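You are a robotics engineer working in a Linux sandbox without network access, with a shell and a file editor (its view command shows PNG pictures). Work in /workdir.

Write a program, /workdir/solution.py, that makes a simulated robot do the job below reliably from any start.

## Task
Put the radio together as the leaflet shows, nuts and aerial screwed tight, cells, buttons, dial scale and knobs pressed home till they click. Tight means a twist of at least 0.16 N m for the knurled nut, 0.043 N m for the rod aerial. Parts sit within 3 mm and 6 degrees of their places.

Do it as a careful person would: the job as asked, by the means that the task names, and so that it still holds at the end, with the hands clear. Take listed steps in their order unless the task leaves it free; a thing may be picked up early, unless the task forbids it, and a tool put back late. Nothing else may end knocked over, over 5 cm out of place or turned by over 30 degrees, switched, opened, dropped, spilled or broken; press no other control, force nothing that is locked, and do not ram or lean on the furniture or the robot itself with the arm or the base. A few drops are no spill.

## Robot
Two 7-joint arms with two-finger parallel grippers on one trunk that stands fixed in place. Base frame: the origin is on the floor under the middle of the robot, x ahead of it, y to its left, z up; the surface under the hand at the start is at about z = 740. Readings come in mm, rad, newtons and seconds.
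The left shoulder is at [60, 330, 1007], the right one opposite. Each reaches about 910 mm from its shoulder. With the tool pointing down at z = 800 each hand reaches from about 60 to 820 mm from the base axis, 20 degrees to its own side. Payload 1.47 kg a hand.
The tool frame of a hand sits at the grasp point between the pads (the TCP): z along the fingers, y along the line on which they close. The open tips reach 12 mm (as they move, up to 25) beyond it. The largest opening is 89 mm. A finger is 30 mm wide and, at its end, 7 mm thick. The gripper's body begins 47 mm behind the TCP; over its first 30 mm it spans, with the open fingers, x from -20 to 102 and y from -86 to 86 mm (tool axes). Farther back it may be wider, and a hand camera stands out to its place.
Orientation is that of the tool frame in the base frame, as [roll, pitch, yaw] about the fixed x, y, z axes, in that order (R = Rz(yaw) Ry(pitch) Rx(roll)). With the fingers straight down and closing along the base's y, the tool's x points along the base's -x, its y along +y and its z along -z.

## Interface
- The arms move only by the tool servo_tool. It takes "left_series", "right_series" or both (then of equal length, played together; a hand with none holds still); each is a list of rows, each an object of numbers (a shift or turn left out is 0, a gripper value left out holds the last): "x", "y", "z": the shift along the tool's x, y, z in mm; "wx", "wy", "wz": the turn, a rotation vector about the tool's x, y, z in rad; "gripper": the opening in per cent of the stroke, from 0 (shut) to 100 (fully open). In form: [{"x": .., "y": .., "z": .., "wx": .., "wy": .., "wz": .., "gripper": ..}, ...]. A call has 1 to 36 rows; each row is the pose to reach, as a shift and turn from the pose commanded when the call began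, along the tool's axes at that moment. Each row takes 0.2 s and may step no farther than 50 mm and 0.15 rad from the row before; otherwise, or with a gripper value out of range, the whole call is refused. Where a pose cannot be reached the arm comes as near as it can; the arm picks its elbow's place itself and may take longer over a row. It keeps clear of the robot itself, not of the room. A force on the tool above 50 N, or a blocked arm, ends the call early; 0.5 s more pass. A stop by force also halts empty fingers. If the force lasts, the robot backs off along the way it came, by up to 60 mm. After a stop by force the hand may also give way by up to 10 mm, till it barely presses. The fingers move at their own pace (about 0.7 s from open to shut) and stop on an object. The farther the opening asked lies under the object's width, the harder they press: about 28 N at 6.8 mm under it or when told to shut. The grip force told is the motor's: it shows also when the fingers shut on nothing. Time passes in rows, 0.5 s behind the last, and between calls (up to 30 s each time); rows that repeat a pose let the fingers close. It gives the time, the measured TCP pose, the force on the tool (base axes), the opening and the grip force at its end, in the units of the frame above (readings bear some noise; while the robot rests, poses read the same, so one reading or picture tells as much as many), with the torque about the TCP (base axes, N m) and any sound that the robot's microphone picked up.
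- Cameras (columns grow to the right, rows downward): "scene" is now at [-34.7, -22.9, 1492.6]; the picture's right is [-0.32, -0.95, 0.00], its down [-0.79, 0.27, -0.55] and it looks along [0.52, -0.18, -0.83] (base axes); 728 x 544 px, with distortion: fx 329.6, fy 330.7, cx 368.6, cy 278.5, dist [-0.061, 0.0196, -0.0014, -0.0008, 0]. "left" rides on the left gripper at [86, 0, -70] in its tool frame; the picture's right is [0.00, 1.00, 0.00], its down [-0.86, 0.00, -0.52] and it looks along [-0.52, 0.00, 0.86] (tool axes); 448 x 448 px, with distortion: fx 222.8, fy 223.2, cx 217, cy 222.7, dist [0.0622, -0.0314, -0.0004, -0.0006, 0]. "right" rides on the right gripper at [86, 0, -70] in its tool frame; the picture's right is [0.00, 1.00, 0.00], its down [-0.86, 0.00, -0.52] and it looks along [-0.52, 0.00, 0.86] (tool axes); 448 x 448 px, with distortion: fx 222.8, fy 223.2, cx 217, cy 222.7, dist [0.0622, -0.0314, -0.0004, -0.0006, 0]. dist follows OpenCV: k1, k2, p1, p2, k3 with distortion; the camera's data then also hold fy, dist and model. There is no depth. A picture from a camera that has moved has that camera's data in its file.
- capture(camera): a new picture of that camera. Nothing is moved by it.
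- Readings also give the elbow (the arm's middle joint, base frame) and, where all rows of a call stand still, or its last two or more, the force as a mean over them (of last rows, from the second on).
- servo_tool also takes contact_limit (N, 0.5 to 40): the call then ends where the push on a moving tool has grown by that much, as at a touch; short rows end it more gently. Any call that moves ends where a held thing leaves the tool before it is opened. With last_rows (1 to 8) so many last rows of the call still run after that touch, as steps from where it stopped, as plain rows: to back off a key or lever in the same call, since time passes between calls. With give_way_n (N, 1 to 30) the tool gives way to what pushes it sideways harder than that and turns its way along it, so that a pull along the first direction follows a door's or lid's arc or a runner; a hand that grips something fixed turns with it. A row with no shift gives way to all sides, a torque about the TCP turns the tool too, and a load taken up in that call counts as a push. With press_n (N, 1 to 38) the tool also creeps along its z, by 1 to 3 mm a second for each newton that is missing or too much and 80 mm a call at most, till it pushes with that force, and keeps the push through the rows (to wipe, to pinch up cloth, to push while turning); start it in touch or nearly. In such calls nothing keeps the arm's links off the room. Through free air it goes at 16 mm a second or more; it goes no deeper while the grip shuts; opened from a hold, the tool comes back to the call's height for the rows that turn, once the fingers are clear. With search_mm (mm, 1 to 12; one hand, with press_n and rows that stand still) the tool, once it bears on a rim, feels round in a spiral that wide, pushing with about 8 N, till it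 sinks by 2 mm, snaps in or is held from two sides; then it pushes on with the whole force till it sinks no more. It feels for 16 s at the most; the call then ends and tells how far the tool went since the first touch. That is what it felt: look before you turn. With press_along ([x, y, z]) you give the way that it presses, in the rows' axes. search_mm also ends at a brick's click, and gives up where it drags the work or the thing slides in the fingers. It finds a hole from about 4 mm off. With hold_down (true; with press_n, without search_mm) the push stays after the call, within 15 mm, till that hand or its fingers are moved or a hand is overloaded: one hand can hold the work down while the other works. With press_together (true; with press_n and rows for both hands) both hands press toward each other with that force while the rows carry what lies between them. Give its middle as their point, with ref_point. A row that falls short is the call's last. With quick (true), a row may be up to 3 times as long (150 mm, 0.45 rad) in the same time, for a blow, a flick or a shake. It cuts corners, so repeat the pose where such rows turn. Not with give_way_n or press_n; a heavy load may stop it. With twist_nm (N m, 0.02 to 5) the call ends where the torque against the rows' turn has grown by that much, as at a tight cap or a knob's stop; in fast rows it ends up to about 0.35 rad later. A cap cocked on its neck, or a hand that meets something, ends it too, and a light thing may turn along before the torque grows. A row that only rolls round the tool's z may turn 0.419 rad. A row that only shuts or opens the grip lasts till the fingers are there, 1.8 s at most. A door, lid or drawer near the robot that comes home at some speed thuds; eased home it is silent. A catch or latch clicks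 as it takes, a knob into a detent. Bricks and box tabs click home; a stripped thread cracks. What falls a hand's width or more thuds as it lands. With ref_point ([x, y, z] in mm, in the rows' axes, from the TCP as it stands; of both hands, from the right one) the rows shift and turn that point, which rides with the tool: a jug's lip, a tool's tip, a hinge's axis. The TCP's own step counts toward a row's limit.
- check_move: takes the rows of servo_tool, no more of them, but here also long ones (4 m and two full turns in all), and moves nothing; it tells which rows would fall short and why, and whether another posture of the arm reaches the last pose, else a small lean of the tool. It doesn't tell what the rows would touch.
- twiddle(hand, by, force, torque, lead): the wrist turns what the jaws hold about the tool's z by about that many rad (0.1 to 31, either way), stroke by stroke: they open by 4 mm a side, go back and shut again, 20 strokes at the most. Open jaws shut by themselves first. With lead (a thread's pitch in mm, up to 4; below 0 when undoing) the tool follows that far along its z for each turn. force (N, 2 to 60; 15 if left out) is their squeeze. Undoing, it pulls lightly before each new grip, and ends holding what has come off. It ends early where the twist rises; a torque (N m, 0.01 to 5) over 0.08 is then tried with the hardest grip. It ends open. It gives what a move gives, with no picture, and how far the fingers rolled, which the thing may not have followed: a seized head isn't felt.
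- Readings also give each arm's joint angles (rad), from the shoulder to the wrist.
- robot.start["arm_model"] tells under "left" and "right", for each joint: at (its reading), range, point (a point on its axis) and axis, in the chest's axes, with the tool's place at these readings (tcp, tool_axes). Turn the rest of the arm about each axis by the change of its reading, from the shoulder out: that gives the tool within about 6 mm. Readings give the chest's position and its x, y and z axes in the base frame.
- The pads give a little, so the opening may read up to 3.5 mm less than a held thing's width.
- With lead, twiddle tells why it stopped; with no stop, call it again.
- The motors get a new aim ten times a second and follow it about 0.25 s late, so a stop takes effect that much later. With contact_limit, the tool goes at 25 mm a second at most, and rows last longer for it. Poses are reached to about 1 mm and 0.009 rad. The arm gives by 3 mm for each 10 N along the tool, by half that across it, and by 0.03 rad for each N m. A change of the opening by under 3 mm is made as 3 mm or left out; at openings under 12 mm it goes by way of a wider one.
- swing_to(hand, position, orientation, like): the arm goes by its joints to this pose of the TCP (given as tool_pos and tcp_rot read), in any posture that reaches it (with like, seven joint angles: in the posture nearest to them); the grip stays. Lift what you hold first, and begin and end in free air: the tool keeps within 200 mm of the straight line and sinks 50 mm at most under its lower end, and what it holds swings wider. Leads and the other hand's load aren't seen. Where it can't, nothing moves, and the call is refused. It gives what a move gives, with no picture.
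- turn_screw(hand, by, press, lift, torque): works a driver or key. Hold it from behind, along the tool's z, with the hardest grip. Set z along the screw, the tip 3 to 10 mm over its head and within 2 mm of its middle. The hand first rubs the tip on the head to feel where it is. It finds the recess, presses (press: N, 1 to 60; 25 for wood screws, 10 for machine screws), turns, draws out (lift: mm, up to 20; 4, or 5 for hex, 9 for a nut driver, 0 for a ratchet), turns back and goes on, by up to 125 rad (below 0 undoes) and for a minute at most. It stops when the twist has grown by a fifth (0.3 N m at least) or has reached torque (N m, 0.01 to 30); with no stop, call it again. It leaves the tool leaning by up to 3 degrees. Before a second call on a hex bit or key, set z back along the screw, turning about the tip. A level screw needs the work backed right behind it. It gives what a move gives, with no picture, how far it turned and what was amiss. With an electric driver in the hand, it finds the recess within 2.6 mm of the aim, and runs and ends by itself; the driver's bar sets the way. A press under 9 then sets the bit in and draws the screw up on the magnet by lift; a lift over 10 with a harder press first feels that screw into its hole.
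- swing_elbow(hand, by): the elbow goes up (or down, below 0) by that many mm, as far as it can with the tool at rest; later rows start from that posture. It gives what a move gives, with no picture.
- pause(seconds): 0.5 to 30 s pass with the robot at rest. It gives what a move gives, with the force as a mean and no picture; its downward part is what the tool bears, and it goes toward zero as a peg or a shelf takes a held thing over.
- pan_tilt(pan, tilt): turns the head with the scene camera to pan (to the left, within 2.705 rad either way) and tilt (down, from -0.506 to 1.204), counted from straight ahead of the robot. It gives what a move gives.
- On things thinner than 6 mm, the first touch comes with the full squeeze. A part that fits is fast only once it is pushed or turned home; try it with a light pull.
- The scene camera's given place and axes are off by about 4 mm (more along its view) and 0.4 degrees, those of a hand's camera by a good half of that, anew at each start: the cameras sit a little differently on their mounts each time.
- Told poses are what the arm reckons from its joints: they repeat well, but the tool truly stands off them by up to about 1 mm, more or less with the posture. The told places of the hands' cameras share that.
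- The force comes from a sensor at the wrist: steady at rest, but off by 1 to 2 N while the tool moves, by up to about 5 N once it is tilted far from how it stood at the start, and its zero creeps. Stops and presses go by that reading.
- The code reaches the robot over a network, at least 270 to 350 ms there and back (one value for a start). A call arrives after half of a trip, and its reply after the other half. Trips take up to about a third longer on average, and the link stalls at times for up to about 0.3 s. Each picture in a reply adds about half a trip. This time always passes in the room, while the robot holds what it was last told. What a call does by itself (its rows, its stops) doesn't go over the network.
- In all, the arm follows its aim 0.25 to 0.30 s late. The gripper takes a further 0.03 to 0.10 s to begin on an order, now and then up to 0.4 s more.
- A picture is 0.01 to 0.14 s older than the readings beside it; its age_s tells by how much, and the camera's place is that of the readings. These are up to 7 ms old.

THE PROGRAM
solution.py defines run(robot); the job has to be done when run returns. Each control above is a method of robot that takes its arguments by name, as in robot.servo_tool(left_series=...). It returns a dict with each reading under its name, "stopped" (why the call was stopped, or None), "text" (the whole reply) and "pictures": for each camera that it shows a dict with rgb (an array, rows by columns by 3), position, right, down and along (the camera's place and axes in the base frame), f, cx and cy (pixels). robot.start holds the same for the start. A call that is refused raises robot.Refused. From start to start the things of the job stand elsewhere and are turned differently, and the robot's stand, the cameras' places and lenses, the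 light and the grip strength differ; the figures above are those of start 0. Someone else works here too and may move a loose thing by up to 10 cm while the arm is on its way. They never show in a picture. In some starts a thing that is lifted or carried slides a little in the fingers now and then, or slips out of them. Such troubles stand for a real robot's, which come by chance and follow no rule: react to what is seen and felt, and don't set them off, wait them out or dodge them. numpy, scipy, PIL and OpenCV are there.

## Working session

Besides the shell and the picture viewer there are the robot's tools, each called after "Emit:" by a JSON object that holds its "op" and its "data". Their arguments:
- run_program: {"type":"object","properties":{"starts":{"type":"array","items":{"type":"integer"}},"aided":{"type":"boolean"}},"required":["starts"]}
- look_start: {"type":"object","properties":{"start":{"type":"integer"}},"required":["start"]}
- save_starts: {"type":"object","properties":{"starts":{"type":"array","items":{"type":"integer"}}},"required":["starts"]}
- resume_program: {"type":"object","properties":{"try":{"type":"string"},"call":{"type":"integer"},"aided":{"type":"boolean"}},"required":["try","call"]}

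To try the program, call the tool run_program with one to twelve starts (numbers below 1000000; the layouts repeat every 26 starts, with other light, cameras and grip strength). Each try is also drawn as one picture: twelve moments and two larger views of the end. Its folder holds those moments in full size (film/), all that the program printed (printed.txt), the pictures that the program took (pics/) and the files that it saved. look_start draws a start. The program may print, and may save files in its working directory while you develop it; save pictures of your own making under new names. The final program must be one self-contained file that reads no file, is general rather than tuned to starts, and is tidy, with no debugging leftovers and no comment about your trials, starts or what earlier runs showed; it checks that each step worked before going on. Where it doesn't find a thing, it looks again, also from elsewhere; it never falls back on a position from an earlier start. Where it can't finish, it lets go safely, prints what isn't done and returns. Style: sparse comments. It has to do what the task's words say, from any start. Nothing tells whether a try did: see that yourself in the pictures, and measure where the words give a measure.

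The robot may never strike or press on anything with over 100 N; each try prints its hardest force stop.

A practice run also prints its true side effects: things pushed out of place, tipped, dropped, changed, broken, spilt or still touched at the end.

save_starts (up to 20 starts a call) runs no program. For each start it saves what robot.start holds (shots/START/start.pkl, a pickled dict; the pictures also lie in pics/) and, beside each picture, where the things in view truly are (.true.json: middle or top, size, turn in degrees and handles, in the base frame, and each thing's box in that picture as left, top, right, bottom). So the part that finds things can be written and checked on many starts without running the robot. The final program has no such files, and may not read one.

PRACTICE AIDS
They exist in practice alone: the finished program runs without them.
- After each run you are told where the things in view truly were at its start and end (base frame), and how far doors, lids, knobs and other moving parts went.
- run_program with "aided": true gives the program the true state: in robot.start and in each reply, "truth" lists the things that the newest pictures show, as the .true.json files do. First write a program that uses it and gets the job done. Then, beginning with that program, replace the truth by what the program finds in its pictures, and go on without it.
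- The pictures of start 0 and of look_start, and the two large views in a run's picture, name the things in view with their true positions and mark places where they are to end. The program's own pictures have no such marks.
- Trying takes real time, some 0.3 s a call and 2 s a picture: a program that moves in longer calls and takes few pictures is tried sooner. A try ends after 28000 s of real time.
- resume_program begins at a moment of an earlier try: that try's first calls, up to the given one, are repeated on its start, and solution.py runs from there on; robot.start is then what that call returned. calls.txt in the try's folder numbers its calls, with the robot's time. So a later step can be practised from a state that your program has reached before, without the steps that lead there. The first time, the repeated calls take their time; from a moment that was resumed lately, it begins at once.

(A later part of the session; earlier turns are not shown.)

Emit:
{"op": "run_program", "data": {"starts": [13,14,15,16,17,18,19,20,21,22,23,24]}}

```text
start 13: the program ran to its end; ended at 3945 s after 2292 calls; force stops 0; side effects: none; picture: runs/028_start13/film.png
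truly, at the start (base frame, mm): radio chassis middle [504.0, -333.0, 796.0], turned -158.0 degrees; transformer middle [445.0, 79.0, 751.0], turned -34.0 degrees; square speaker middle [434.0, -92.0, 750.0], turned -22.0 degrees; amplifier board middle [704.0, -63.0, 783.0], turned -90.0 degrees; tuner board middle [705.0, -139.0, 778.0], turned -90.0 degrees; ferrite rod middle [619.0, 149.0, 746.0], turned 96.0 degrees; radio cabinet middle [757.0, -619.0, 784.0], turned 21.0 degrees; control panel middle [522.0, -613.0, 750.0], turned -154.0 degrees; carrying handle middle [696.0, -332.0, 758.0], turned -100.0 degrees; radio cell middle [532.0, -186.0, 761.0], turned 132.0 degrees; radio cell middle [832.0, 15.0, 753.0], turned 74.0 degrees; radio cell middle [750.0, 90.0, 753.0], turned 8.0 degrees; knurled nut middle [661.0, -161.0, 754.0], turned 84.0 degrees; knurled nut middle [519.0, -481.0, 746.0], turned -146.0 degrees; red band button middle [626.0, -198.0, 754.0], turned 106.0 degrees; yellow band button middle [706.0, 33.0, 754.0], turned -13.0 degrees
truly, at the end (base frame, mm): radio chassis middle [513.0, -332.0, 796.0], turned -157.0 degrees; amplifier board middle [762.0, -183.0, 744.0], turned 0.0 degrees; tuner board middle [689.0, -98.0, 754.0], turned -87.0 degrees; radio cabinet middle [512.0, -333.0, 790.0], turned -157.0 degrees; control panel middle [512.0, -333.0, 839.0], turned -157.0 degrees; carrying handle middle [512.0, -332.0, 856.0], turned -157.0 degrees; knurled nut middle [686.0, -152.0, 754.0], turned 164.0 degrees; knurled nut middle [582.0, -303.0, 854.0], turned 179.0 degrees; volume knob middle [556.0, -284.0, 847.0], turned 75.0 degrees; tuning knob middle [393.0, -140.0, 754.0], turned -58.0 degrees; dial scale middle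 [501.0, -307.0, 850.0], turned -157.0 degrees; rod aerial middle [756.0, -122.0, 750.0], turned 155.0 degrees; battery carton middle [505.0, 468.0, 748.0], turned -95.0 degrees; brown return box right front ear middle [488.0, 565.0, 741.0], turned to -0.0 degrees (shut 90.0, open 0.0); brown return box inner wall middle [440.0, 678.0, 741.0], turned to 0.0 degrees (shut 90.0, open 0.0); brown return box wall top middle [465.0, 678.0, 741.0], turned to -0.0 degrees (shut 90.0, open 0.0)
truly, parts that move: brown return box right front ear turns from 90 (shut) to 0 (open) degrees: -0 at the start, -0 to -0 on the way, -0 at the end; brown return box inner wall turns from 90 (shut) to 0 (open) degrees: 0 at the start, 0 to 0 on the way, 0 at the end; brown return box wall top turns from 90 (shut) to 0 (open) degrees: -0 at the start, -0 to -0 on the way, -0 at the end
15 done; amplifier: the fingers met something over the blue button / Not fitted amplifier / tuner: the fingers met something over the blue button / tuner: the nut does not stay in sight / Not fitted tuner / nut: the nut does not stay in sight / nut: the nut does not stay in sight / nut: the nut does not stay in sight / nut: the nut does not stay in sight / nut: the nut does not stay in sight / Not fitted n ; real 2925 cpu 299 calls 2292 in calls 2526

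start 14: the program ran to its end; ended at 913 s after 498 calls; force stops 0; side effects: none; picture: runs/028_start14/film.png
truly, at the start (base frame, mm): radio chassis middle [532.0, -344.0, 796.0], turned -97.0 degrees; transformer middle [710.0, -152.0, 751.0], turned 88.0 degrees; square speaker middle [591.0, 57.0, 758.0], turned 150.0 degrees; amplifier board middle [654.0, -13.0, 783.0], turned -90.0 degrees; tuner board middle [655.0, -89.0, 778.0], turned -90.0 degrees; ferrite rod middle [789.0, 66.0, 746.0], turned -165.0 degrees; radio cabinet middle [699.0, -589.0, 784.0], turned -107.0 degrees; control panel middle [327.0, -401.0, 750.0], turned 3.0 degrees; carrying handle middle [640.0, -331.0, 758.0], turned -92.0 degrees; radio cell middle [321.0, -151.0, 753.0], turned 145.0 degrees; radio cell middle [611.0, 193.0, 753.0], turned 39.0 degrees; radio cell middle [402.0, -229.0, 753.0], turned 163.0 degrees; knurled nut middle [697.0, -269.0, 746.0], turned -16.0 degrees; knurled nut middle [620.0, -116.0, 754.0], turned 52.0 degrees; red band button middle [355.0, 140.0, 746.0], turned -90.0 degrees; yellow band button middle [702.0, -219.0, 746.0], turned -179.0 degrees
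truly, at the end (base frame, mm): radio chassis middle [534.0, -344.0, 796.0], turned -97.0 degrees; ferrite rod middle [559.0, -346.0, 797.0], turned 83.0 degrees; radio cabinet middle [534.0, -344.0, 790.0], turned -97.0 degrees; control panel middle [533.0, -344.0, 839.0], turned -97.0 degrees; carrying handle middle [640.0, -331.0, 758.0], turned -92.0 degrees; knurled nut middle [697.0, -269.0, 746.0], turned -16.0 degrees; knurled nut middle [619.0, -116.0, 754.0], turned 52.0 degrees; red band button middle [355.0, 140.0, 746.0], turned -90.0 degrees; yellow band button middle [702.0, -219.0, 746.0], turned -179.0 degrees; blue band button middle [676.0, 38.0, 754.0], turned -161.0 degrees; volume knob middle [391.0, 58.0, 748.0], turned 13.0 degrees; tuning knob middle [407.0, -305.0, 748.0], turned 80.0 degrees; dial scale middle [533.0, -41.0, 758.0], turned -90.0 degrees; rod aerial middle [657.0, -149.0, 802.0], turned -90.0 degrees; battery carton middle [455.0, 518.0, 748.0], turned -95.0 degrees; brown return box right front ear middle [438.0, 615.0, 741.0], turned to -0.0 degrees (shut 90.0, open 0.0)
truly, parts that move: brown return box right front ear turns from 90 (shut) to 0 (open) degrees: -0 at the start, -0 to -0 on the way, -0 at the end
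10 done; transformer: the transformer has slipped out of the right hand / handle: the fingers met something over the handle / handle: the fingers met something over the handle / handle: the fingers met something over the handle / handle: the fingers met something over the handle / handle: the fingers met something over the handle / handle: the fingers met something over the handle / handle: the fingers met ; real 933 cpu 75 calls 498 in calls 749

start 15: the program ran to its end; ended at 3084 s after 1875 calls; force stops 0; side effects: none; picture: runs/028_start15/film.png
truly, at the start (base frame, mm): radio chassis middle [424.0, -381.0, 796.0], turned -154.0 degrees; transformer middle [675.0, 19.0, 759.0], turned -67.0 degrees; square speaker middle [705.0, -21.0, 756.0], turned -164.0 degrees; amplifier board middle [654.0, -63.0, 783.0], turned -90.0 degrees; tuner board middle [655.0, -139.0, 778.0], turned -90.0 degrees; ferrite rod middle [387.0, 93.0, 746.0], turned 22.0 degrees; radio cabinet middle [659.0, -558.0, 784.0], turned -80.0 degrees; control panel middle [474.0, -625.0, 750.0], turned -140.0 degrees; carrying handle middle [636.0, -374.0, 758.0], turned -130.0 degrees; radio cell middle [552.0, 99.0, 753.0], turned 60.0 degrees; radio cell middle [702.0, -249.0, 753.0], turned 156.0 degrees; radio cell middle [459.0, -29.0, 761.0], turned 85.0 degrees; knurled nut middle [616.0, -75.0, 754.0], turned 141.0 degrees; knurled nut middle [358.0, -121.0, 746.0], turned 66.0 degrees; red band button middle [566.0, 32.0, 754.0], turned -58.0 degrees; yellow band button middle [503.0, -7.0, 754.0], turned 75.0 degrees
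truly, at the end (base frame, mm): radio chassis middle [424.0, -373.0, 796.0], turned -152.0 degrees; amplifier board middle [332.0, -63.0, 745.0], turned 29.0 degrees; tuner board middle [679.0, -99.0, 754.0], turned -77.0 degrees; ferrite rod middle [387.0, 93.0, 746.0], turned 22.0 degrees; radio cabinet middle [424.0, -373.0, 790.0], turned -152.0 degrees; control panel middle [423.0, -374.0, 839.0], turned -152.0 degrees; carrying handle middle [423.0, -373.0, 856.0], turned -152.0 degrees; radio cell middle [565.0, 98.0, 753.0], turned 46.0 degrees; radio cell middle [692.0, -235.0, 753.0], turned 154.0 degrees; radio cell middle [457.0, -26.0, 761.0], turned 86.0 degrees; knurled nut middle [630.0, -338.0, 751.0], turned 90.0 degrees; knurled nut middle [490.0, -338.0, 854.0], turned 51.0 degrees; red band button middle [485.0, -374.0, 845.0], turned 117.0 degrees; yellow band button middle [462.0, -386.0, 845.0], turned -37.0 degrees; blue band button middle [440.0, -292.0, 748.0], turned 151.0 degrees; volume knob middle [463.0, -321.0, 847.0], turned 50.0 degrees
^^^^^^^^^^^^^^^^^^^^^^^^^^^^^^^^^^^^^^^^^^^^^^^^^^^^^^^^^^^^^^^
AttributeError: 'int' object has no attribute 'reshape'

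9 done; speaker: the speaker has slipped out of the left hand / speaker: the speaker does not go in / speaker: the speaker does not go in / speaker: the speaker does not go in / Not fitted speaker / amplifier: the fingers met something over the amplifier / amplifier: the fingers met something over the amplifier / amplifier: the fingers met something over the amplifier / amplifier: the fingers met somethin ; real 2652 cpu 163 calls 1875 in calls 2383

start 16: the program ran to its end; ended at 1568 s after 668 calls; force stops 0; side effects: none; picture: runs/028_start16/film.png
truly, at the start (base frame, mm): radio chassis middle [485.0, -373.0, 796.0], turned -1.0 degrees; transformer middle [451.0, -66.0, 751.0], turned 127.0 degrees; square speaker middle [445.0, -246.0, 750.0], turned 153.0 degrees; amplifier board middle [704.0, -63.0, 783.0], turned -90.0 degrees; tuner board middle [705.0, -139.0, 778.0], turned -90.0 degrees; ferrite rod middle [542.0, 109.0, 747.0], turned 175.0 degrees; radio cabinet middle [823.0, -581.0, 784.0], turned 3.0 degrees; control panel middle [620.0, -563.0, 750.0], turned -97.0 degrees; carrying handle middle [704.0, -330.0, 758.0], turned 40.0 degrees; radio cell middle [601.0, -203.0, 761.0], turned 40.0 degrees; radio cell middle [596.0, 165.0, 753.0], turned 136.0 degrees; radio cell middle [731.0, 66.0, 761.0], turned -167.0 degrees; knurled nut middle [739.0, -442.0, 746.0], turned -136.0 degrees; knurled nut middle [318.0, -90.0, 746.0], turned 33.0 degrees; red band button middle [655.0, 103.0, 746.0], turned 14.0 degrees; yellow band button middle [768.0, -12.0, 746.0], turned -67.0 degrees
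truly, at the end (base frame, mm): radio chassis middle [497.0, -370.0, 796.0], turned -2.0 degrees; radio cabinet middle [497.0, -370.0, 790.0], turned -2.0 degrees; control panel middle [498.0, -370.0, 839.0], turned -3.0 degrees; carrying handle middle [498.0, -370.0, 856.0], turned -3.0 degrees; knurled nut middle [422.0, -367.0, 848.0], turned -145.0 degrees; knurled nut middle [572.0, -373.0, 848.0], turned -39.0 degrees; red band button middle [445.0, -339.0, 845.0], turned 37.0 degrees; yellow band button middle [471.0, -340.0, 845.0], turned -162.0 degrees; blue band button middle [497.0, -341.0, 845.0], turned -138.0 degrees; volume knob middle [436.0, -395.0, 847.0], turned 13.0 degrees; tuning knob middle [556.0, -401.0, 847.0], turned 71.0 degrees; dial scale middle [496.0, -398.0, 850.0], turned -3.0 degrees; rod aerial middle [543.0, -343.0, 895.0], turned -104.0 degrees; battery carton middle [505.0, 468.0, 748.0], turned -95.0 degrees; brown return box right front ear middle [488.0, 565.0, 741.0], turned to -0.0 degrees (shut 90.0, open 0.0); brown return box inner wall middle [440.0, 678.0, 741.0], turned to 0.0 degrees (shut 90.0, open 0.0)
truly, parts that move: brown return box right front ear turns from 90 (shut) to 0 (open) degrees: -0 at the start, -0 to -0 on the way, -0 at the end; brown return box inner wall turns from 90 (shut) to 0 (open) degrees: 0 at the start, 0 to 0 on the way, 0 at the end
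20 done;  ; real 1897 cpu 56 calls 668 in calls 1741

start 17: the program ran to its end; ended at 2739 s after 1596 calls; force stops 0; side effects: none; picture: runs/028_start17/film.png
truly, at the start (base frame, mm): radio chassis middle [357.0, -366.0, 796.0], turned -8.0 degrees; transformer middle [406.0, -64.0, 751.0], turned -4.0 degrees; square speaker middle [703.0, 40.0, 756.0], turned -169.0 degrees; amplifier board middle [662.0, -23.0, 783.0], turned -88.0 degrees; tuner board middle [666.0, -99.0, 778.0], turned -88.0 degrees; ferrite rod middle [496.0, 29.0, 754.0], turned 178.0 degrees; radio cabinet middle [638.0, -618.0, 784.0], turned 82.0 degrees; control panel middle [392.0, -533.0, 750.0], turned -142.0 degrees; carrying handle middle [641.0, -388.0, 758.0], turned 171.0 degrees; radio cell middle [521.0, -204.0, 757.0], turned 110.0 degrees; radio cell middle [556.0, 197.0, 753.0], turned -8.0 degrees; radio cell middle [491.0, -304.0, 753.0], turned -122.0 degrees; knurled nut middle [374.0, -267.0, 746.0], turned 128.0 degrees; knurled nut middle [457.0, -125.0, 750.0], turned 47.0 degrees; red band button middle [520.0, -363.0, 746.0], turned -41.0 degrees; yellow band button middle [716.0, -142.0, 748.0], turned -88.0 degrees
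truly, at the end (base frame, mm): radio chassis middle [357.0, -368.0, 796.0], turned -7.0 degrees; amplifier board middle [330.0, -120.0, 744.0], turned 90.0 degrees; radio cabinet middle [357.0, -367.0, 790.0], turned -7.0 degrees; control panel middle [356.0, -367.0, 839.0], turned -7.0 degrees; carrying handle middle [356.0, -367.0, 856.0], turned 173.0 degrees; knurled nut middle [283.0, -359.0, 854.0], turned -151.0 degrees; knurled nut middle [432.0, -376.0, 854.0], turned -138.0 degrees; red band button middle [306.0, -332.0, 845.0], turned -71.0 degrees; yellow band button middle [332.0, -335.0, 845.0], turned 60.0 degrees; blue band button middle [358.0, -338.0, 845.0], turned 144.0 degrees; volume knob middle [294.0, -388.0, 847.0], turned -143.0 degrees; tuning knob middle [413.0, -402.0, 847.0], turned -79.0 degrees; dial scale middle [353.0, -395.0, 850.0], turned -7.0 degrees; rod aerial middle [403.0, -344.0, 899.0], turned -121.0 degrees; battery carton middle [455.0, 518.0, 748.0], turned -95.0 degrees; earphone case middle [580.0, 513.0, 750.0], turned -90.0 degrees
19 done; amplifier: the left hand cannot reach [ 669. -153.  910.] / Not fitted amplifier / tuner: the fingers found 0.0 mm, not the tuner / tuner: the fingers found 0.0 mm, not the tuner / handle: the handle does not stay in sight / yellow button: the right hand was stopped: stopped in row 8 (right han / yellow button: the yellow button cannot be held as its place asks / aerial: the fingers met something  ; real 2269 cpu 141 calls 1596 in calls 2008

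start 18: the program did not end by itself; ended at 40 s after 26 calls; force stops 0; side effects: none; picture: runs/028_start18/film.png
truly, at the start (base frame, mm): radio chassis middle [590.0, -322.0, 796.0], turned -89.0 degrees; transformer middle [358.0, -129.0, 751.0], turned -108.0 degrees; square speaker middle [753.0, 112.0, 756.0], turned 66.0 degrees; amplifier board middle [704.0, -13.0, 783.0], turned -90.0 degrees; tuner board middle [705.0, -89.0, 778.0], turned -90.0 degrees; ferrite rod middle [536.0, -181.0, 746.0], turned 2.0 degrees; radio cabinet middle [715.0, -612.0, 784.0], turned -48.0 degrees; control panel middle [436.0, -558.0, 750.0], turned -21.0 degrees; carrying handle middle [704.0, -369.0, 758.0], turned -109.0 degrees; radio cell middle [508.0, 15.0, 761.0], turned -128.0 degrees; radio cell middle [613.0, 218.0, 753.0], turned -37.0 degrees; radio cell middle [536.0, 95.0, 761.0], turned -4.0 degrees; knurled nut middle [386.0, -372.0, 746.0], turned -144.0 degrees; knurled nut middle [401.0, -197.0, 746.0], turned -166.0 degrees; yellow band button middle [494.0, -230.0, 746.0], turned -175.0 degrees; blue band button middle [703.0, -241.0, 746.0], turned 143.0 degrees
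truly, at the end (base frame, mm): radio chassis middle [590.0, -322.0, 796.0], turned -89.0 degrees; transformer middle [358.0, -129.0, 751.0], turned -108.0 degrees; square speaker middle [753.0, 112.0, 756.0], turned 66.0 degrees; amplifier board middle [704.0, -13.0, 783.0], turned -90.0 degrees; tuner board middle [705.0, -89.0, 778.0], turned -90.0 degrees; ferrite rod middle [536.0, -181.0, 746.0], turned 2.0 degrees; radio cabinet middle [715.0, -612.0, 784.0], turned -48.0 degrees; control panel middle [436.0, -558.0, 750.0], turned -21.0 degrees; carrying handle middle [704.0, -369.0, 758.0], turned -109.0 degrees; radio cell middle [508.0, 15.0, 761.0], turned -128.0 degrees; radio cell middle [613.0, 218.0, 753.0], turned -37.0 degrees; radio cell middle [536.0, 95.0, 761.0], turned -4.0 degrees; knurled nut middle [386.0, -372.0, 746.0], turned -144.0 degrees; knurled nut middle [401.0, -197.0, 746.0], turned -166.0 degrees; yellow band button middle [494.0, -230.0, 746.0], turned -175.0 degrees; blue band button middle [703.0, -241.0, 746.0], turned 143.0 degrees

start 19: the program ran to its end; ended at 2492 s after 1435 calls; force stops 0; side effects: none; picture: runs/028_start19/film.png
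truly, at the start (base frame, mm): radio chassis middle [516.0, -303.0, 796.0], turned 83.0 degrees; transformer middle [478.0, 182.0, 751.0], turned -86.0 degrees; square speaker middle [724.0, 101.0, 750.0], turned -80.0 degrees; amplifier board middle [654.0, -13.0, 783.0], turned -90.0 degrees; tuner board middle [655.0, -89.0, 778.0], turned -90.0 degrees; ferrite rod middle [735.0, -5.0, 746.0], turned 108.0 degrees; radio cabinet middle [768.0, -562.0, 784.0], turned -146.0 degrees; control panel middle [451.0, -625.0, 750.0], turned 177.0 degrees; carrying handle middle [393.0, -352.0, 758.0], turned 62.0 degrees; radio cell middle [464.0, -167.0, 761.0], turned -87.0 degrees; radio cell middle [353.0, -150.0, 753.0], turned -103.0 degrees; radio cell middle [376.0, -110.0, 753.0], turned 113.0 degrees; knurled nut middle [685.0, 174.0, 746.0], turned 160.0 degrees; knurled nut middle [735.0, -258.0, 746.0], turned -6.0 degrees; red band button middle [607.0, -171.0, 754.0], turned -167.0 degrees; yellow band button middle [492.0, -106.0, 754.0], turned -49.0 degrees
truly, at the end (base frame, mm): radio chassis middle [533.0, -282.0, 796.0], turned 83.0 degrees; radio cabinet middle [532.0, -282.0, 790.0], turned 83.0 degrees; control panel middle [532.0, -282.0, 839.0], turned 83.0 degrees; carrying handle middle [532.0, -282.0, 856.0], turned -97.0 degrees; knurled nut middle [542.0, -207.0, 854.0], turned -97.0 degrees; knurled nut middle [764.0, -273.0, 746.0], turned 165.0 degrees; red band button middle [497.0, -332.0, 845.0], turned -75.0 degrees; yellow band button middle [500.0, -306.0, 845.0], turned 104.0 degrees; blue band button middle [503.0, -281.0, 845.0], turned -179.0 degrees; volume knob middle [553.0, -345.0, 847.0], turned 13.0 degrees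; tuning knob middle [567.0, -226.0, 847.0], turned 16.0 degrees; dial scale middle [560.0, -286.0, 850.0], turned 83.0 degrees; rod aerial middle [509.0, -235.0, 899.0], turned 137.0 degrees; battery carton middle [455.0, 518.0, 748.0], turned -95.0 degrees; earphone case middle [580.0, 513.0, 750.0], turned -90.0 degrees; brown return box right side middle [528.0, 615.0, 741.0], turned to 0.0 degrees (shut 90.0, open 0.0)
truly, parts that move: brown return box right side turns from 90 (shut) to 0 (open) degrees: 0 at the start, 0 to 0 on the way, 0 at the end
19 done; nut: the right hand was stopped: stopped in row 3 (right hand): the ar / nut: the nut does not stay in sight / nut: the nut does not stay in sight / nut: the nut does not stay in sight / Not fitted nut / Not done: nut ; real 2035 cpu 125 calls 1435 in calls 1801

start 20: the program did not end by itself; ended at 42 s after 26 calls; force stops 0; side effects: none; picture: runs/028_start20/film.png
truly, at the start (base frame, mm): radio chassis middle [439.0, -325.0, 796.0], turned 38.0 degrees; transformer middle [366.0, -11.0, 751.0], turned -158.0 degrees; square speaker middle [541.0, -171.0, 758.0], turned -164.0 degrees; amplifier board middle [654.0, -13.0, 783.0], turned -90.0 degrees; tuner board middle [655.0, -89.0, 778.0], turned -90.0 degrees; ferrite rod middle [476.0, 106.0, 754.0], turned -68.0 degrees; radio cabinet middle [642.0, -558.0, 784.0], turned -173.0 degrees; control panel middle [431.0, -566.0, 750.0], turned 72.0 degrees; carrying handle middle [647.0, -275.0, 758.0], turned -87.0 degrees; radio cell middle [559.0, 200.0, 753.0], turned 12.0 degrees; radio cell middle [374.0, -175.0, 753.0], turned -120.0 degrees; radio cell middle [697.0, -299.0, 753.0], turned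 -120.0 degrees; knurled nut middle [390.0, 72.0, 746.0], turned -141.0 degrees; knurled nut middle [376.0, -66.0, 746.0], turned 165.0 degrees; red band button middle [415.0, -84.0, 746.0], turned 164.0 degrees; blue band button middle [784.0, 35.0, 746.0], turned 34.0 degrees
truly, at the end (base frame, mm): radio chassis middle [439.0, -325.0, 796.0], turned 38.0 degrees; transformer middle [366.0, -11.0, 751.0], turned -158.0 degrees; square speaker middle [541.0, -171.0, 758.0], turned -164.0 degrees; amplifier board middle [654.0, -13.0, 783.0], turned -90.0 degrees; tuner board middle [655.0, -89.0, 778.0], turned -90.0 degrees; ferrite rod middle [476.0, 106.0, 754.0], turned -68.0 degrees; radio cabinet middle [642.0, -558.0, 784.0], turned -173.0 degrees; control panel middle [431.0, -566.0, 750.0], turned 72.0 degrees; carrying handle middle [647.0, -275.0, 758.0], turned -87.0 degrees; radio cell middle [559.0, 200.0, 753.0], turned 12.0 degrees; radio cell middle [374.0, -175.0, 753.0], turned -120.0 degrees; radio cell middle [697.0, -299.0, 753.0], turned -120.0 degrees; knurled nut middle [390.0, 72.0, 746.0], turned -141.0 degrees; knurled nut middle [376.0, -66.0, 746.0], turned 165.0 degrees; red band button middle [415.0, -84.0, 746.0], turned 164.0 degrees; volume knob middle [552.0, 223.0, 748.0], turned 65.0 degrees

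start 21: the program ran to its end; ended at 2470 s after 1424 calls; force stops 0; side effects: none; picture: runs/028_start21/film.png
truly, at the start (base frame, mm): radio chassis middle [490.0, -260.0, 796.0], turned 179.0 degrees; transformer middle [702.0, -76.0, 755.0], turned -146.0 degrees; square speaker middle [369.0, -89.0, 750.0], turned -161.0 degrees; amplifier board middle [654.0, -13.0, 783.0], turned -90.0 degrees; tuner board middle [655.0, -89.0, 778.0], turned -90.0 degrees; ferrite rod middle [822.0, 122.0, 746.0], turned -176.0 degrees; radio cabinet middle [670.0, -639.0, 784.0], turned -72.0 degrees; control panel middle [432.0, -587.0, 750.0], turned 5.0 degrees; carrying handle middle [626.0, -321.0, 758.0], turned -88.0 degrees; radio cell middle [363.0, -4.0, 753.0], turned -83.0 degrees; radio cell middle [589.0, 212.0, 753.0], turned 94.0 degrees; radio cell middle [490.0, -385.0, 753.0], turned -174.0 degrees; knurled nut middle [638.0, 109.0, 754.0], turned -55.0 degrees; knurled nut middle [390.0, -394.0, 746.0], turned 103.0 degrees; red band button middle [634.0, 68.0, 754.0], turned 21.0 degrees; yellow band button middle [364.0, -187.0, 746.0], turned 80.0 degrees
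truly, at the end (base frame, mm): radio chassis middle [502.0, -259.0, 796.0], turned 179.0 degrees; radio cabinet middle [502.0, -259.0, 790.0], turned 179.0 degrees; control panel middle [502.0, -259.0, 839.0], turned 179.0 degrees; carrying handle middle [502.0, -259.0, 856.0], turned -1.0 degrees; knurled nut middle [427.0, -257.0, 854.0], turned -135.0 degrees; knurled nut middle [577.0, -260.0, 854.0], turned -73.0 degrees; red band button middle [555.0, -290.0, 845.0], turned 34.0 degrees; yellow band button middle [529.0, -289.0, 845.0], turned 5.0 degrees; blue band button middle [925.0, 135.0, 748.0], turned -95.0 degrees; volume knob middle [562.0, -233.0, 847.0], turned -85.0 degrees; tuning knob middle [442.0, -230.0, 847.0], turned -172.0 degrees; dial scale middle [502.0, -231.0, 850.0], turned 179.0 degrees; rod aerial middle [457.0, -287.0, 899.0], turned 113.0 degrees; battery carton middle [455.0, 518.0, 748.0], turned -95.0 degrees; brown return box right front ear middle [438.0, 615.0, 741.0], turned to -0.0 degrees (shut 90.0, open 0.0); earphone case middle [580.0, 513.0, 750.0], turned -90.0 degrees
truly, parts that move: brown return box right front ear turns from 90 (shut) to 0 (open) degrees: -0 at the start, -0 to -0 on the way, -0 at the end
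19 done; tuner: the fingers found 0.0 mm, not the tuner / cabinet: the cabinet does not stay in sight / Not fitted blue button / dial scale: the fingers found 0.0 mm, not the dial scale / aerial: the aerial does not stay in sight / Not done: blue button ; real 2078 cpu 124 calls 1424 in calls 1836

start 22: the program ran to its end; ended at 1647 s after 741 calls; force stops 0; side effects: none; picture: runs/028_start22/film.png
truly, at the start (base frame, mm): radio chassis middle [560.0, -286.0, 796.0], turned -92.0 degrees; transformer middle [478.0, -128.0, 759.0], turned 164.0 degrees; square speaker middle [841.0, 80.0, 750.0], turned 65.0 degrees; amplifier board middle [654.0, -13.0, 783.0], turned -90.0 degrees; tuner board middle [655.0, -89.0, 778.0], turned -90.0 degrees; ferrite rod middle [713.0, 198.0, 746.0], turned -7.0 degrees; radio cabinet middle [721.0, -553.0, 784.0], turned 158.0 degrees; control panel middle [436.0, -506.0, 750.0], turned 79.0 degrees; carrying handle middle [720.0, -139.0, 758.0], turned 90.0 degrees; radio cell middle [670.0, -323.0, 753.0], turned 99.0 degrees; radio cell middle [298.0, -264.0, 753.0], turned 92.0 degrees; radio cell middle [312.0, 0.0, 753.0], turned -175.0 degrees; knurled nut middle [729.0, 88.0, 746.0], turned 8.0 degrees; knurled nut middle [435.0, -252.0, 746.0], turned -51.0 degrees; red band button middle [478.0, -267.0, 746.0], turned -14.0 degrees; yellow band button middle [478.0, -222.0, 746.0], turned 32.0 degrees
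truly, at the end (base frame, mm): radio chassis middle [562.0, -289.0, 796.0], turned -95.0 degrees; radio cabinet middle [562.0, -288.0, 790.0], turned -95.0 degrees; control panel middle [562.0, -288.0, 839.0], turned -95.0 degrees; carrying handle middle [562.0, -288.0, 856.0], turned -95.0 degrees; knurled nut middle [556.0, -363.0, 848.0], turned -91.0 degrees; knurled nut middle [569.0, -214.0, 848.0], turned -78.0 degrees; red band button middle [596.0, -237.0, 845.0], turned -177.0 degrees; volume knob middle [540.0, -226.0, 847.0], turned 106.0 degrees; tuning knob middle [529.0, -345.0, 847.0], turned 144.0 degrees; dial scale middle [535.0, -286.0, 850.0], turned -95.0 degrees; rod aerial middle [587.0, -335.0, 895.0], turned -112.0 degrees; battery carton middle [455.0, 518.0, 748.0], turned -95.0 degrees; brown return box right front ear middle [438.0, 615.0, 741.0], turned to -0.0 degrees (shut 90.0, open 0.0); earphone case middle [580.0, 513.0, 750.0], turned -90.0 degrees; brown return box right side middle [528.0, 615.0, 741.0], turned to 0.0 degrees (shut 90.0, open 0.0); brown return box inner wall middle [391.0, 728.0, 741.0], turned to 0.0 degrees (shut 90.0, open 0.0)
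truly, parts that move: brown return box right front ear turns from 90 (shut) to 0 (open) degrees: -0 at the start, -0 to -0 on the way, -0 at the end; brown return box right side turns from 90 (shut) to 0 (open) degrees: 0 at the start, 0 to 0 on the way, 0 at the end; brown return box inner wall turns from 90 (shut) to 0 (open) degrees: 0 at the start, 0 to 0 on the way, 0 at the end
20 done; cabinet: the cabinet has slipped out of the right hand / handle: the handle has slipped out of the right hand ; real 1922 cpu 75 calls 741 in calls 1739

start 23: the program ran to its end; ended at 2537 s after 1516 calls; force stops 0; side effects: none; picture: runs/028_start23/film.png
truly, at the start (base frame, mm): radio chassis middle [548.0, -310.0, 796.0], turned -89.0 degrees; transformer middle [411.0, -165.0, 751.0], turned -37.0 degrees; square speaker middle [496.0, -35.0, 757.0], turned 53.0 degrees; amplifier board middle [704.0, -13.0, 783.0], turned -90.0 degrees; tuner board middle [705.0, -89.0, 778.0], turned -90.0 degrees; ferrite rod middle [701.0, 181.0, 746.0], turned -49.0 degrees; radio cabinet middle [654.0, -517.0, 784.0], turned 109.0 degrees; control panel middle [403.0, -504.0, 750.0], turned 26.0 degrees; carrying handle middle [669.0, -303.0, 758.0], turned -107.0 degrees; radio cell middle [642.0, -129.0, 761.0], turned 10.0 degrees; radio cell middle [351.0, -65.0, 753.0], turned 16.0 degrees; radio cell middle [850.0, 65.0, 753.0], turned -99.0 degrees; knurled nut middle [747.0, -365.0, 746.0], turned 67.0 degrees; knurled nut middle [610.0, 34.0, 754.0], turned 160.0 degrees; red band button middle [595.0, -192.0, 746.0], turned 121.0 degrees; yellow band button middle [441.0, 123.0, 746.0], turned 2.0 degrees
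truly, at the end (base frame, mm): radio chassis middle [586.0, -307.0, 796.0], turned -93.0 degrees; amplifier board middle [687.0, 12.0, 767.0], turned -47.0 degrees; radio cabinet middle [586.0, -307.0, 790.0], turned -93.0 degrees; control panel middle [586.0, -307.0, 839.0], turned -93.0 degrees; carrying handle middle [586.0, -307.0, 856.0], turned -93.0 degrees; knurled nut middle [747.0, -460.0, 751.0], turned 61.0 degrees; knurled nut middle [582.0, -382.0, 854.0], turned -51.0 degrees; red band button middle [618.0, -255.0, 845.0], turned -109.0 degrees; volume knob middle [561.0, -246.0, 847.0], turned -166.0 degrees; tuning knob middle [555.0, -366.0, 847.0], turned 130.0 degrees; dial scale middle [599.0, -15.0, 750.0], turned -73.0 degrees; rod aerial middle [613.0, -352.0, 899.0], turned -31.0 degrees; battery carton middle [505.0, 518.0, 748.0], turned -95.0 degrees; brown return box right front ear middle [488.0, 615.0, 741.0], turned to -0.0 degrees (shut 90.0, open 0.0)
truly, parts that move: brown return box right front ear turns from 90 (shut) to 0 (open) degrees: -0 at the start, -0 to -0 on the way, -0 at the end
17 done; Not fitted amplifier / cell: the fingers found 31.3 mm, not the cell / cell: the cell has slipped out of the right hand / rod: the rod has slipped out of the right hand / cabinet: the cabinet has slipped out of the right hand / nut: the fingers met something over the nut / nut: the fingers met something over the nut / nut: the fingers met something over the nut / nut: the fingers met something ove ; real 2222 cpu 124 calls 1516 in calls 1980

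start 24: the program ran to its end; ended at 1644 s after 739 calls; force stops 0; side effects: none; picture: runs/028_start24/film.png
truly, at the start (base frame, mm): radio chassis middle [447.0, -328.0, 796.0], turned -10.0 degrees; transformer middle [660.0, 136.0, 751.0], turned 37.0 degrees; square speaker middle [575.0, -169.0, 758.0], turned 109.0 degrees; amplifier board middle [654.0, -63.0, 783.0], turned -90.0 degrees; tuner board middle [655.0, -139.0, 778.0], turned -90.0 degrees; ferrite rod middle [360.0, -222.0, 746.0], turned 20.0 degrees; radio cabinet middle [639.0, -585.0, 784.0], turned -85.0 degrees; control panel middle [467.0, -589.0, 750.0], turned -123.0 degrees; carrying handle middle [656.0, -373.0, 758.0], turned 85.0 degrees; radio cell middle [589.0, 66.0, 761.0], turned 32.0 degrees; radio cell middle [374.0, -52.0, 753.0], turned -20.0 degrees; radio cell middle [755.0, -29.0, 753.0], turned -111.0 degrees; knurled nut middle [596.0, -421.0, 746.0], turned 8.0 degrees; knurled nut middle [360.0, -416.0, 746.0], turned 1.0 degrees; red band button middle [835.0, -128.0, 746.0], turned 97.0 degrees; yellow band button middle [384.0, 144.0, 746.0], turned -116.0 degrees
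truly, at the end (base frame, mm): radio chassis middle [458.0, -323.0, 796.0], turned -13.0 degrees; transformer middle [417.0, -312.0, 762.0], turned -13.0 degrees; square speaker middle [415.0, -338.0, 780.0], turned -103.0 degrees; amplifier board middle [494.0, -338.0, 786.0], turned -13.0 degrees; tuner board middle [490.0, -363.0, 781.0], turned -13.0 degrees; radio cabinet middle [458.0, -322.0, 790.0], turned -13.0 degrees; control panel middle [458.0, -322.0, 839.0], turned -13.0 degrees; carrying handle middle [458.0, -322.0, 856.0], turned -13.0 degrees; radio cell middle [464.0, -298.0, 764.0], turned -13.0 degrees; radio cell middle [412.0, -286.0, 764.0], turned -13.0 degrees; radio cell middle [516.0, -310.0, 764.0], turned -13.0 degrees; knurled nut middle [532.0, -339.0, 848.0], turned -12.0 degrees; knurled nut middle [385.0, -306.0, 848.0], turned 30.0 degrees; red band button middle [412.0, -282.0, 845.0], turned -7.0 degrees; yellow band button middle [437.0, -288.0, 845.0], turned -93.0 degrees; blue band button middle [463.0, -293.0, 845.0], turned 95.0 degrees
20 done; cell: the right hand cannot reach [ 500. -312.  890.] / cell: the right hand cannot reach [ 500. -312.  890.] / cell: the right hand cannot reach [ 500. -314.  890.] / cell: the right hand cannot reach [ 500. -314.  890.] ; real 2027 cpu 78 calls 739 in calls 1827
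```

```bash
cd /workdir && ls && wc -l src/*.py && ls runs 2>/dev/null | tail -30; free -m
```

```text
an.py
ba.py
build.py
cam.py
devlog.py
dl.py
dv.py
dz.py
e1.py
e2.py
e3.py
e4.py
e5.py
e6.py
e7.py
e8.py
ed.py
f1.py
f2.py
f3.py
ins.py
lf.py
loc.py
mf.py
mkdrop.py
mont.py
ortho.py
ov.py
pics
q.py
runs
shots
show.sh
solution.py
src
start0
t1.py
t10.py
t2.py
t3.py
t4.py
t5.py
t6.py
t7.py
t8.py
t9.py
tab.py
tmp
xlib.py
    71 src/10_base.py
    15 src/15_colour.py
   110 src/20_shape.py
   134 src/30_parts.py
   120 src/40_arm.py
   372 src/50_vision.py
   157 src/60_world.py
   219 src/70_hand.py
   119 src/80_steps.py
   577 src/90_job.py
  1894 total
024_start0
025_start0
026_start1
026_start10
026_start11
026_start12
026_start2
026_start3
026_start4
026_start5
026_start6
026_start7
026_start8
026_start9
027_start1
027_start2
027_start5
027_start6
028_start13
028_start14
028_start15
028_start16
028_start17
028_start18
028_start19
028_start20
028_start21
028_start22
028_start23
028_start24
               total        used        free      shared  buff/cache   available
Mem:            3984         335        3300          13         585        3648
Swap:              0           0           0
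```

```bash
cd /workdir && cat src/10_base.py src/15_colour.py src/20_shape.py
```

```text
import collections
import functools
import itertools

import cv2
import numpy as np
from numpy.linalg import inv
from scipy.spatial import ConvexHull
from scipy.spatial.transform import Rotation

# Millimetres and radians throughout; a pose is a 4 x 4 matrix.
X, Y, Z = np.eye(3)
DEG = np.pi / 180


def unit(v):
    return v / np.maximum(np.linalg.norm(v, axis=-1, keepdims=True), 1e-12)


def rot(vector):
    return Rotation.from_rotvec(vector).as_matrix()


def rotvec(R):
    return Rotation.from_matrix(R).as_rotvec()


def pose(p=(0, 0, 0), R=np.eye(3)):
    T = np.eye(4)
    T[:3, :3], T[:3, 3] = R, p
    return T


def turn(axis, degrees):
    return pose(R=rot(axis * degrees * DEG))


def apply(T, points):
    return np.asarray(points, float) @ T[:3, :3].T + T[:3, 3]


def shifted(T, by):
    return pose(by) @ T


def nudged(T, step):
    """T shifted by step[:3] and turned by step[3:] about its own origin, in the outer axes."""
    return pose(T[:3, 3] + step[:3], rot(step[3:]) @ T[:3, :3])


def step_between(A, B):
    return np.r_[B[:3, 3] - A[:3, 3], rotvec(B[:3, :3] @ A[:3, :3].T)]


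def gap(A, B):
    """Distance in mm and angle in degrees between two poses."""
    step = step_between(A, B)
    return np.linalg.norm(step[:3]), np.linalg.norm(step[3:]) / DEG


def align(a, b):
    """The shortest turn that takes direction a to direction b."""
    axis = np.cross(a, b)
    if np.linalg.norm(axis) < 1e-9:
        return np.eye(3) if a @ b > 0 else rot(np.pi * unit(np.cross(a, X if abs(a[0]) < 0.9 else Y)))
    return rot(unit(axis) * np.arctan2(np.linalg.norm(axis), a @ b))


def heading(v):
    return np.arctan2(v[1], v[0]) / DEG

# Colours relative to the table top, as logarithms: brightness, red and blue over green; then their spreads
# in brightness, saturation and hue.
COLOURS = {
    'table': (-0.08, 0, 0, 0.27, 0.035, 0.025), 'wood': (-0.08, 0.3, -0.16, 0.22, 0.05, 0.035), 'paper': (0, 0.13, 0.09, 0.45, 0.07, 0.07),
    'grey': (-0.38, 0.1, 0.15, 0.35, 0.03, 0.03), 'dark': (-1.05, 0.11, 0.13, 0.33, 0.05, 0.06), 'steel': (-0.15, 0.11, 0.11, 0.45, 0.04, 0.05),
    'light': (0.03, 0.1, 0.15, 0.25, 0.03, 0.03), 'iron': (-0.65, 0.09, 0.11, 0.4, 0.05, 0.08), 'red': (-0.47, 1.02, 0.04, 0.3, 0.26, 0.08),
    'yellow': (-0.1, 0.26, -0.81, 0.4, 0.25, 0.05), 'blue': (-0.43, -0.24, 0.6, 0.28, 0.2, 0.06), 'navy': (-0.76, -0.16, 0.67, 0.28, 0.17, 0.08),
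    'brass': (-0.45, 0.29, -0.65, 0.38, 0.14, 0.055), 'copper': (-0.6, 0.64, -0.49, 0.36, 0.2, 0.06), 'cream': (0.22, 0.15, 0.02, 0.2, 0.025, 0.025),
    'ivory': (0.2, 0.16, -0.15, 0.3, 0.06, 0.04), 'maroon': (-1.05, 0.72, -0.02, 0.38, 0.19, 0.07), 'olive': (-0.35, 0.1, -0.05, 0.3, 0.05, 0.04),
    'brown': (-0.47, 0.42, -0.07, 0.2, 0.08, 0.045), 'amber': (-0.65, 0.47, -0.4, 0.33, 0.18, 0.08), 'green': (-0.95, -0.2, -0.3, 0.35, 0.16, 0.18),
    'chrome': (-0.2, 0.15, 0, 0.45, 0.13, 0.07)}
NEUTRAL = np.array([0.1, 0.14])
MATERIALS = [*COLOURS, 'plain', 'rough']



# ---------------------------------------------------------------- shapes

def box(x0, x1, y0, y1, z0, z1):
    return np.array(list(itertools.product((x0, x1), (y0, y1), (z0, z1))), float)


def slab(x, y, z0, z1, at=(0, 0)):
    return box(at[0] - x / 2, at[0] + x / 2, at[1] - y / 2, at[1] + y / 2, z0, z1)


def lathe(*profile, at=(0, 0), sides=32):
    """A convex body of revolution about z from (radius, height) pairs."""
    a = (np.arange(sides) + 0.5) * 2 * np.pi / sides
    return np.concatenate([np.c_[at[0] + r * np.cos(a), at[1] + r * np.sin(a), np.full(sides, z)] for r, z in profile])


def disc(r, z0, z1, at=(0, 0), sides=32):
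    return lathe((r, z0), (r, z1), at=at, sides=sides)


def outline(x, y, r, steps=6):
    corners = ((1, 1), (-1, 1), (-1, -1), (1, -1))
    return np.array([(sx * (x / 2 - r) + r * np.cos(a), sy * (y / 2 - r) + r * np.sin(a))
                     for k, (sx, sy) in enumerate(corners) for a in (k + np.arange(steps + 1) / steps) * np.pi / 2])


def extrude(points, z0, z1):
    return np.concatenate([np.c_[points, np.full(len(points), z)] for z in (z0, z1)])


class Shape:
    """A union of convex solids, each given as (corner points, material), with samples of its edges and faces."""

    def __init__(self, solids, spacing=2.0):
        self.solids = solids
        self.corners = np.concatenate([points for points, _ in solids])
        planes, edges, faces, first = [], [], [], 0
        for points, material in solids:
            hull = ConvexHull(points)
            equations = hull.equations
            planes.append(equations[np.unique(equations.round(4) + 0.0, axis=0, return_index=True)[1]])
            colour = MATERIALS.index(material)
            for i, triangle in enumerate(hull.simplices):
                faces.append((*(triangle + first), *equations[i, :3], colour))
                for k, j in enumerate(hull.neighbors[i]):
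                    if j > i and material != 'rough' and equations[i, :3] @ equations[j, :3] < 0.9999:
                        edges.append((*(np.delete(triangle, k) + first), *equations[i, :3], *equations[j, :3], colour))
            first += len(points)
        self.planes = np.concatenate(planes)
        self.starts = np.cumsum([0] + [len(p) for p in planes[:-1]])
        self._sample_edges(np.reshape(edges, (-1, 9)), spacing)
        self._sample_faces(np.array(faces), spacing)
        self.low, self.high = self.corners.min(0), self.corners.max(0)
        self.middle = (self.low + self.high) / 2
        self.radius = np.linalg.norm(self.corners - self.middle, axis=1).max()

    def _sample_edges(self, edges, spacing):
        ends = edges[:, :2].astype(int)
        length = np.linalg.norm(np.subtract(*self.corners[ends.T]), axis=1)
        count = np.where(length < 0.35, 0, np.maximum(np.round(length / spacing), 1)).astype(int)
        edge = np.repeat(np.arange(len(edges)), count)
        share = (np.arange(len(edge)) - np.repeat(np.cumsum(count) - count, count) + 0.5) / count[edge]
        a, b = self.corners[ends[edge].T]
        at, n1, n2 = a + (b - a) * share[:, None], edges[edge, 2:5], edges[edge, 5:8]
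        crease = (n1 * n2).sum(1) < 0.85
        out = unit(n1 + n2)
        beside = [self.distance(at + 0.12 * unit(n - m * (n * m).sum(1)[:, None]) - 0.03 * m) < 0 for n, m in ((n1, n2), (n2, n1))]
        free = self.distance(at + 0.2 * out) > 0
        keep = (self.distance(at) > -0.02) & ~(crease & free & (beside[0] | beside[1]))
        keep &= free | (self.distance(at + 0.2 * unit(n1 - n2)) > 0.02) | (self.distance(at + 0.2 * unit(n2 - n1)) > 0.02)
        self.edge_ends, self.edge_share = ends[edge][keep], share[keep]
        self.edge, self.along, self.n1, self.n2 = at[keep], unit(b - a)[keep], n1[keep], n2[keep]
        self.crease, self.edge_length = crease[keep], (length / np.maximum(count, 1))[edge][keep]

    def _sample_faces(self, faces, spacing):
        a, b, c = self.corners[faces[:, :3].astype(int).T]
        area = np.cumsum(np.linalg.norm(np.cross(b - a, c - a), axis=1) / 2)
        n = int(area[-1] / spacing ** 2) + 1
        k = np.arange(n) + 0.5
        face = np.searchsorted(area, k / n * area[-1])
        u, v = (k * 0.7548777 % 1)[:, None], (k * 0.5698403 % 1)[:, None]
        u, v = np.where(u + v > 1, 1 - u, u), np.where(u + v > 1, 1 - v, v)
        at, normal = a[face] + u * (b - a)[face] + v * (c - a)[face], faces[face, 3:6]
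        keep = np.flatnonzero(self.distance(at + 0.03 * normal) > 0)
        keep = keep[np.argsort(keep * 0.618034 % 1)]
        self.face, self.normal, self.material = at[keep], normal[keep], faces[face[keep], 6].astype(int)
        self.area = area[-1] * len(keep) / n

    def distance(self, points):
        """A lower bound of each point's distance from the shape; below zero inside it."""
        heights = np.asarray(points, np.float32) @ self.planes[:, :3].T.astype(np.float32) + self.planes[:, 3].astype(np.float32)
        return np.maximum.reduceat(heights, self.starts, axis=1).min(1)

    def hides(self, points, eye):
        """Which points are hidden from the eye by this shape."""
        normals, offsets = self.planes[:, :3].T.astype(np.float32), self.planes[:, 3].astype(np.float32) + 0.12
        here = points.astype(np.float32) @ normals + offsets
        slope = eye.astype(np.float32) @ normals + offsets - here
        t = -here / np.where(np.abs(slope) < 1e-6, 1e-6, slope)
        enter = np.maximum.reduceat(np.where(slope <= -1e-6, t, 0), self.starts, axis=1)
        leave = np.minimum.reduceat(np.where(slope > -1e-6, t, 1), self.starts, axis=1)
        return (np.maximum(enter, 0) < np.minimum(leave, 1)).any(1)

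    def edges_seen(self, eye):
        to_eye = unit(eye - self.edge)
        f1, f2 = (to_eye * self.n1).sum(1), (to_eye * self.n2).sum(1)
        seen = np.flatnonzero((f1 * f2 < 0) | self.crease & (np.maximum(f1, f2) > 0))
        return seen[~self.hides(self.edge[seen], eye)]
```

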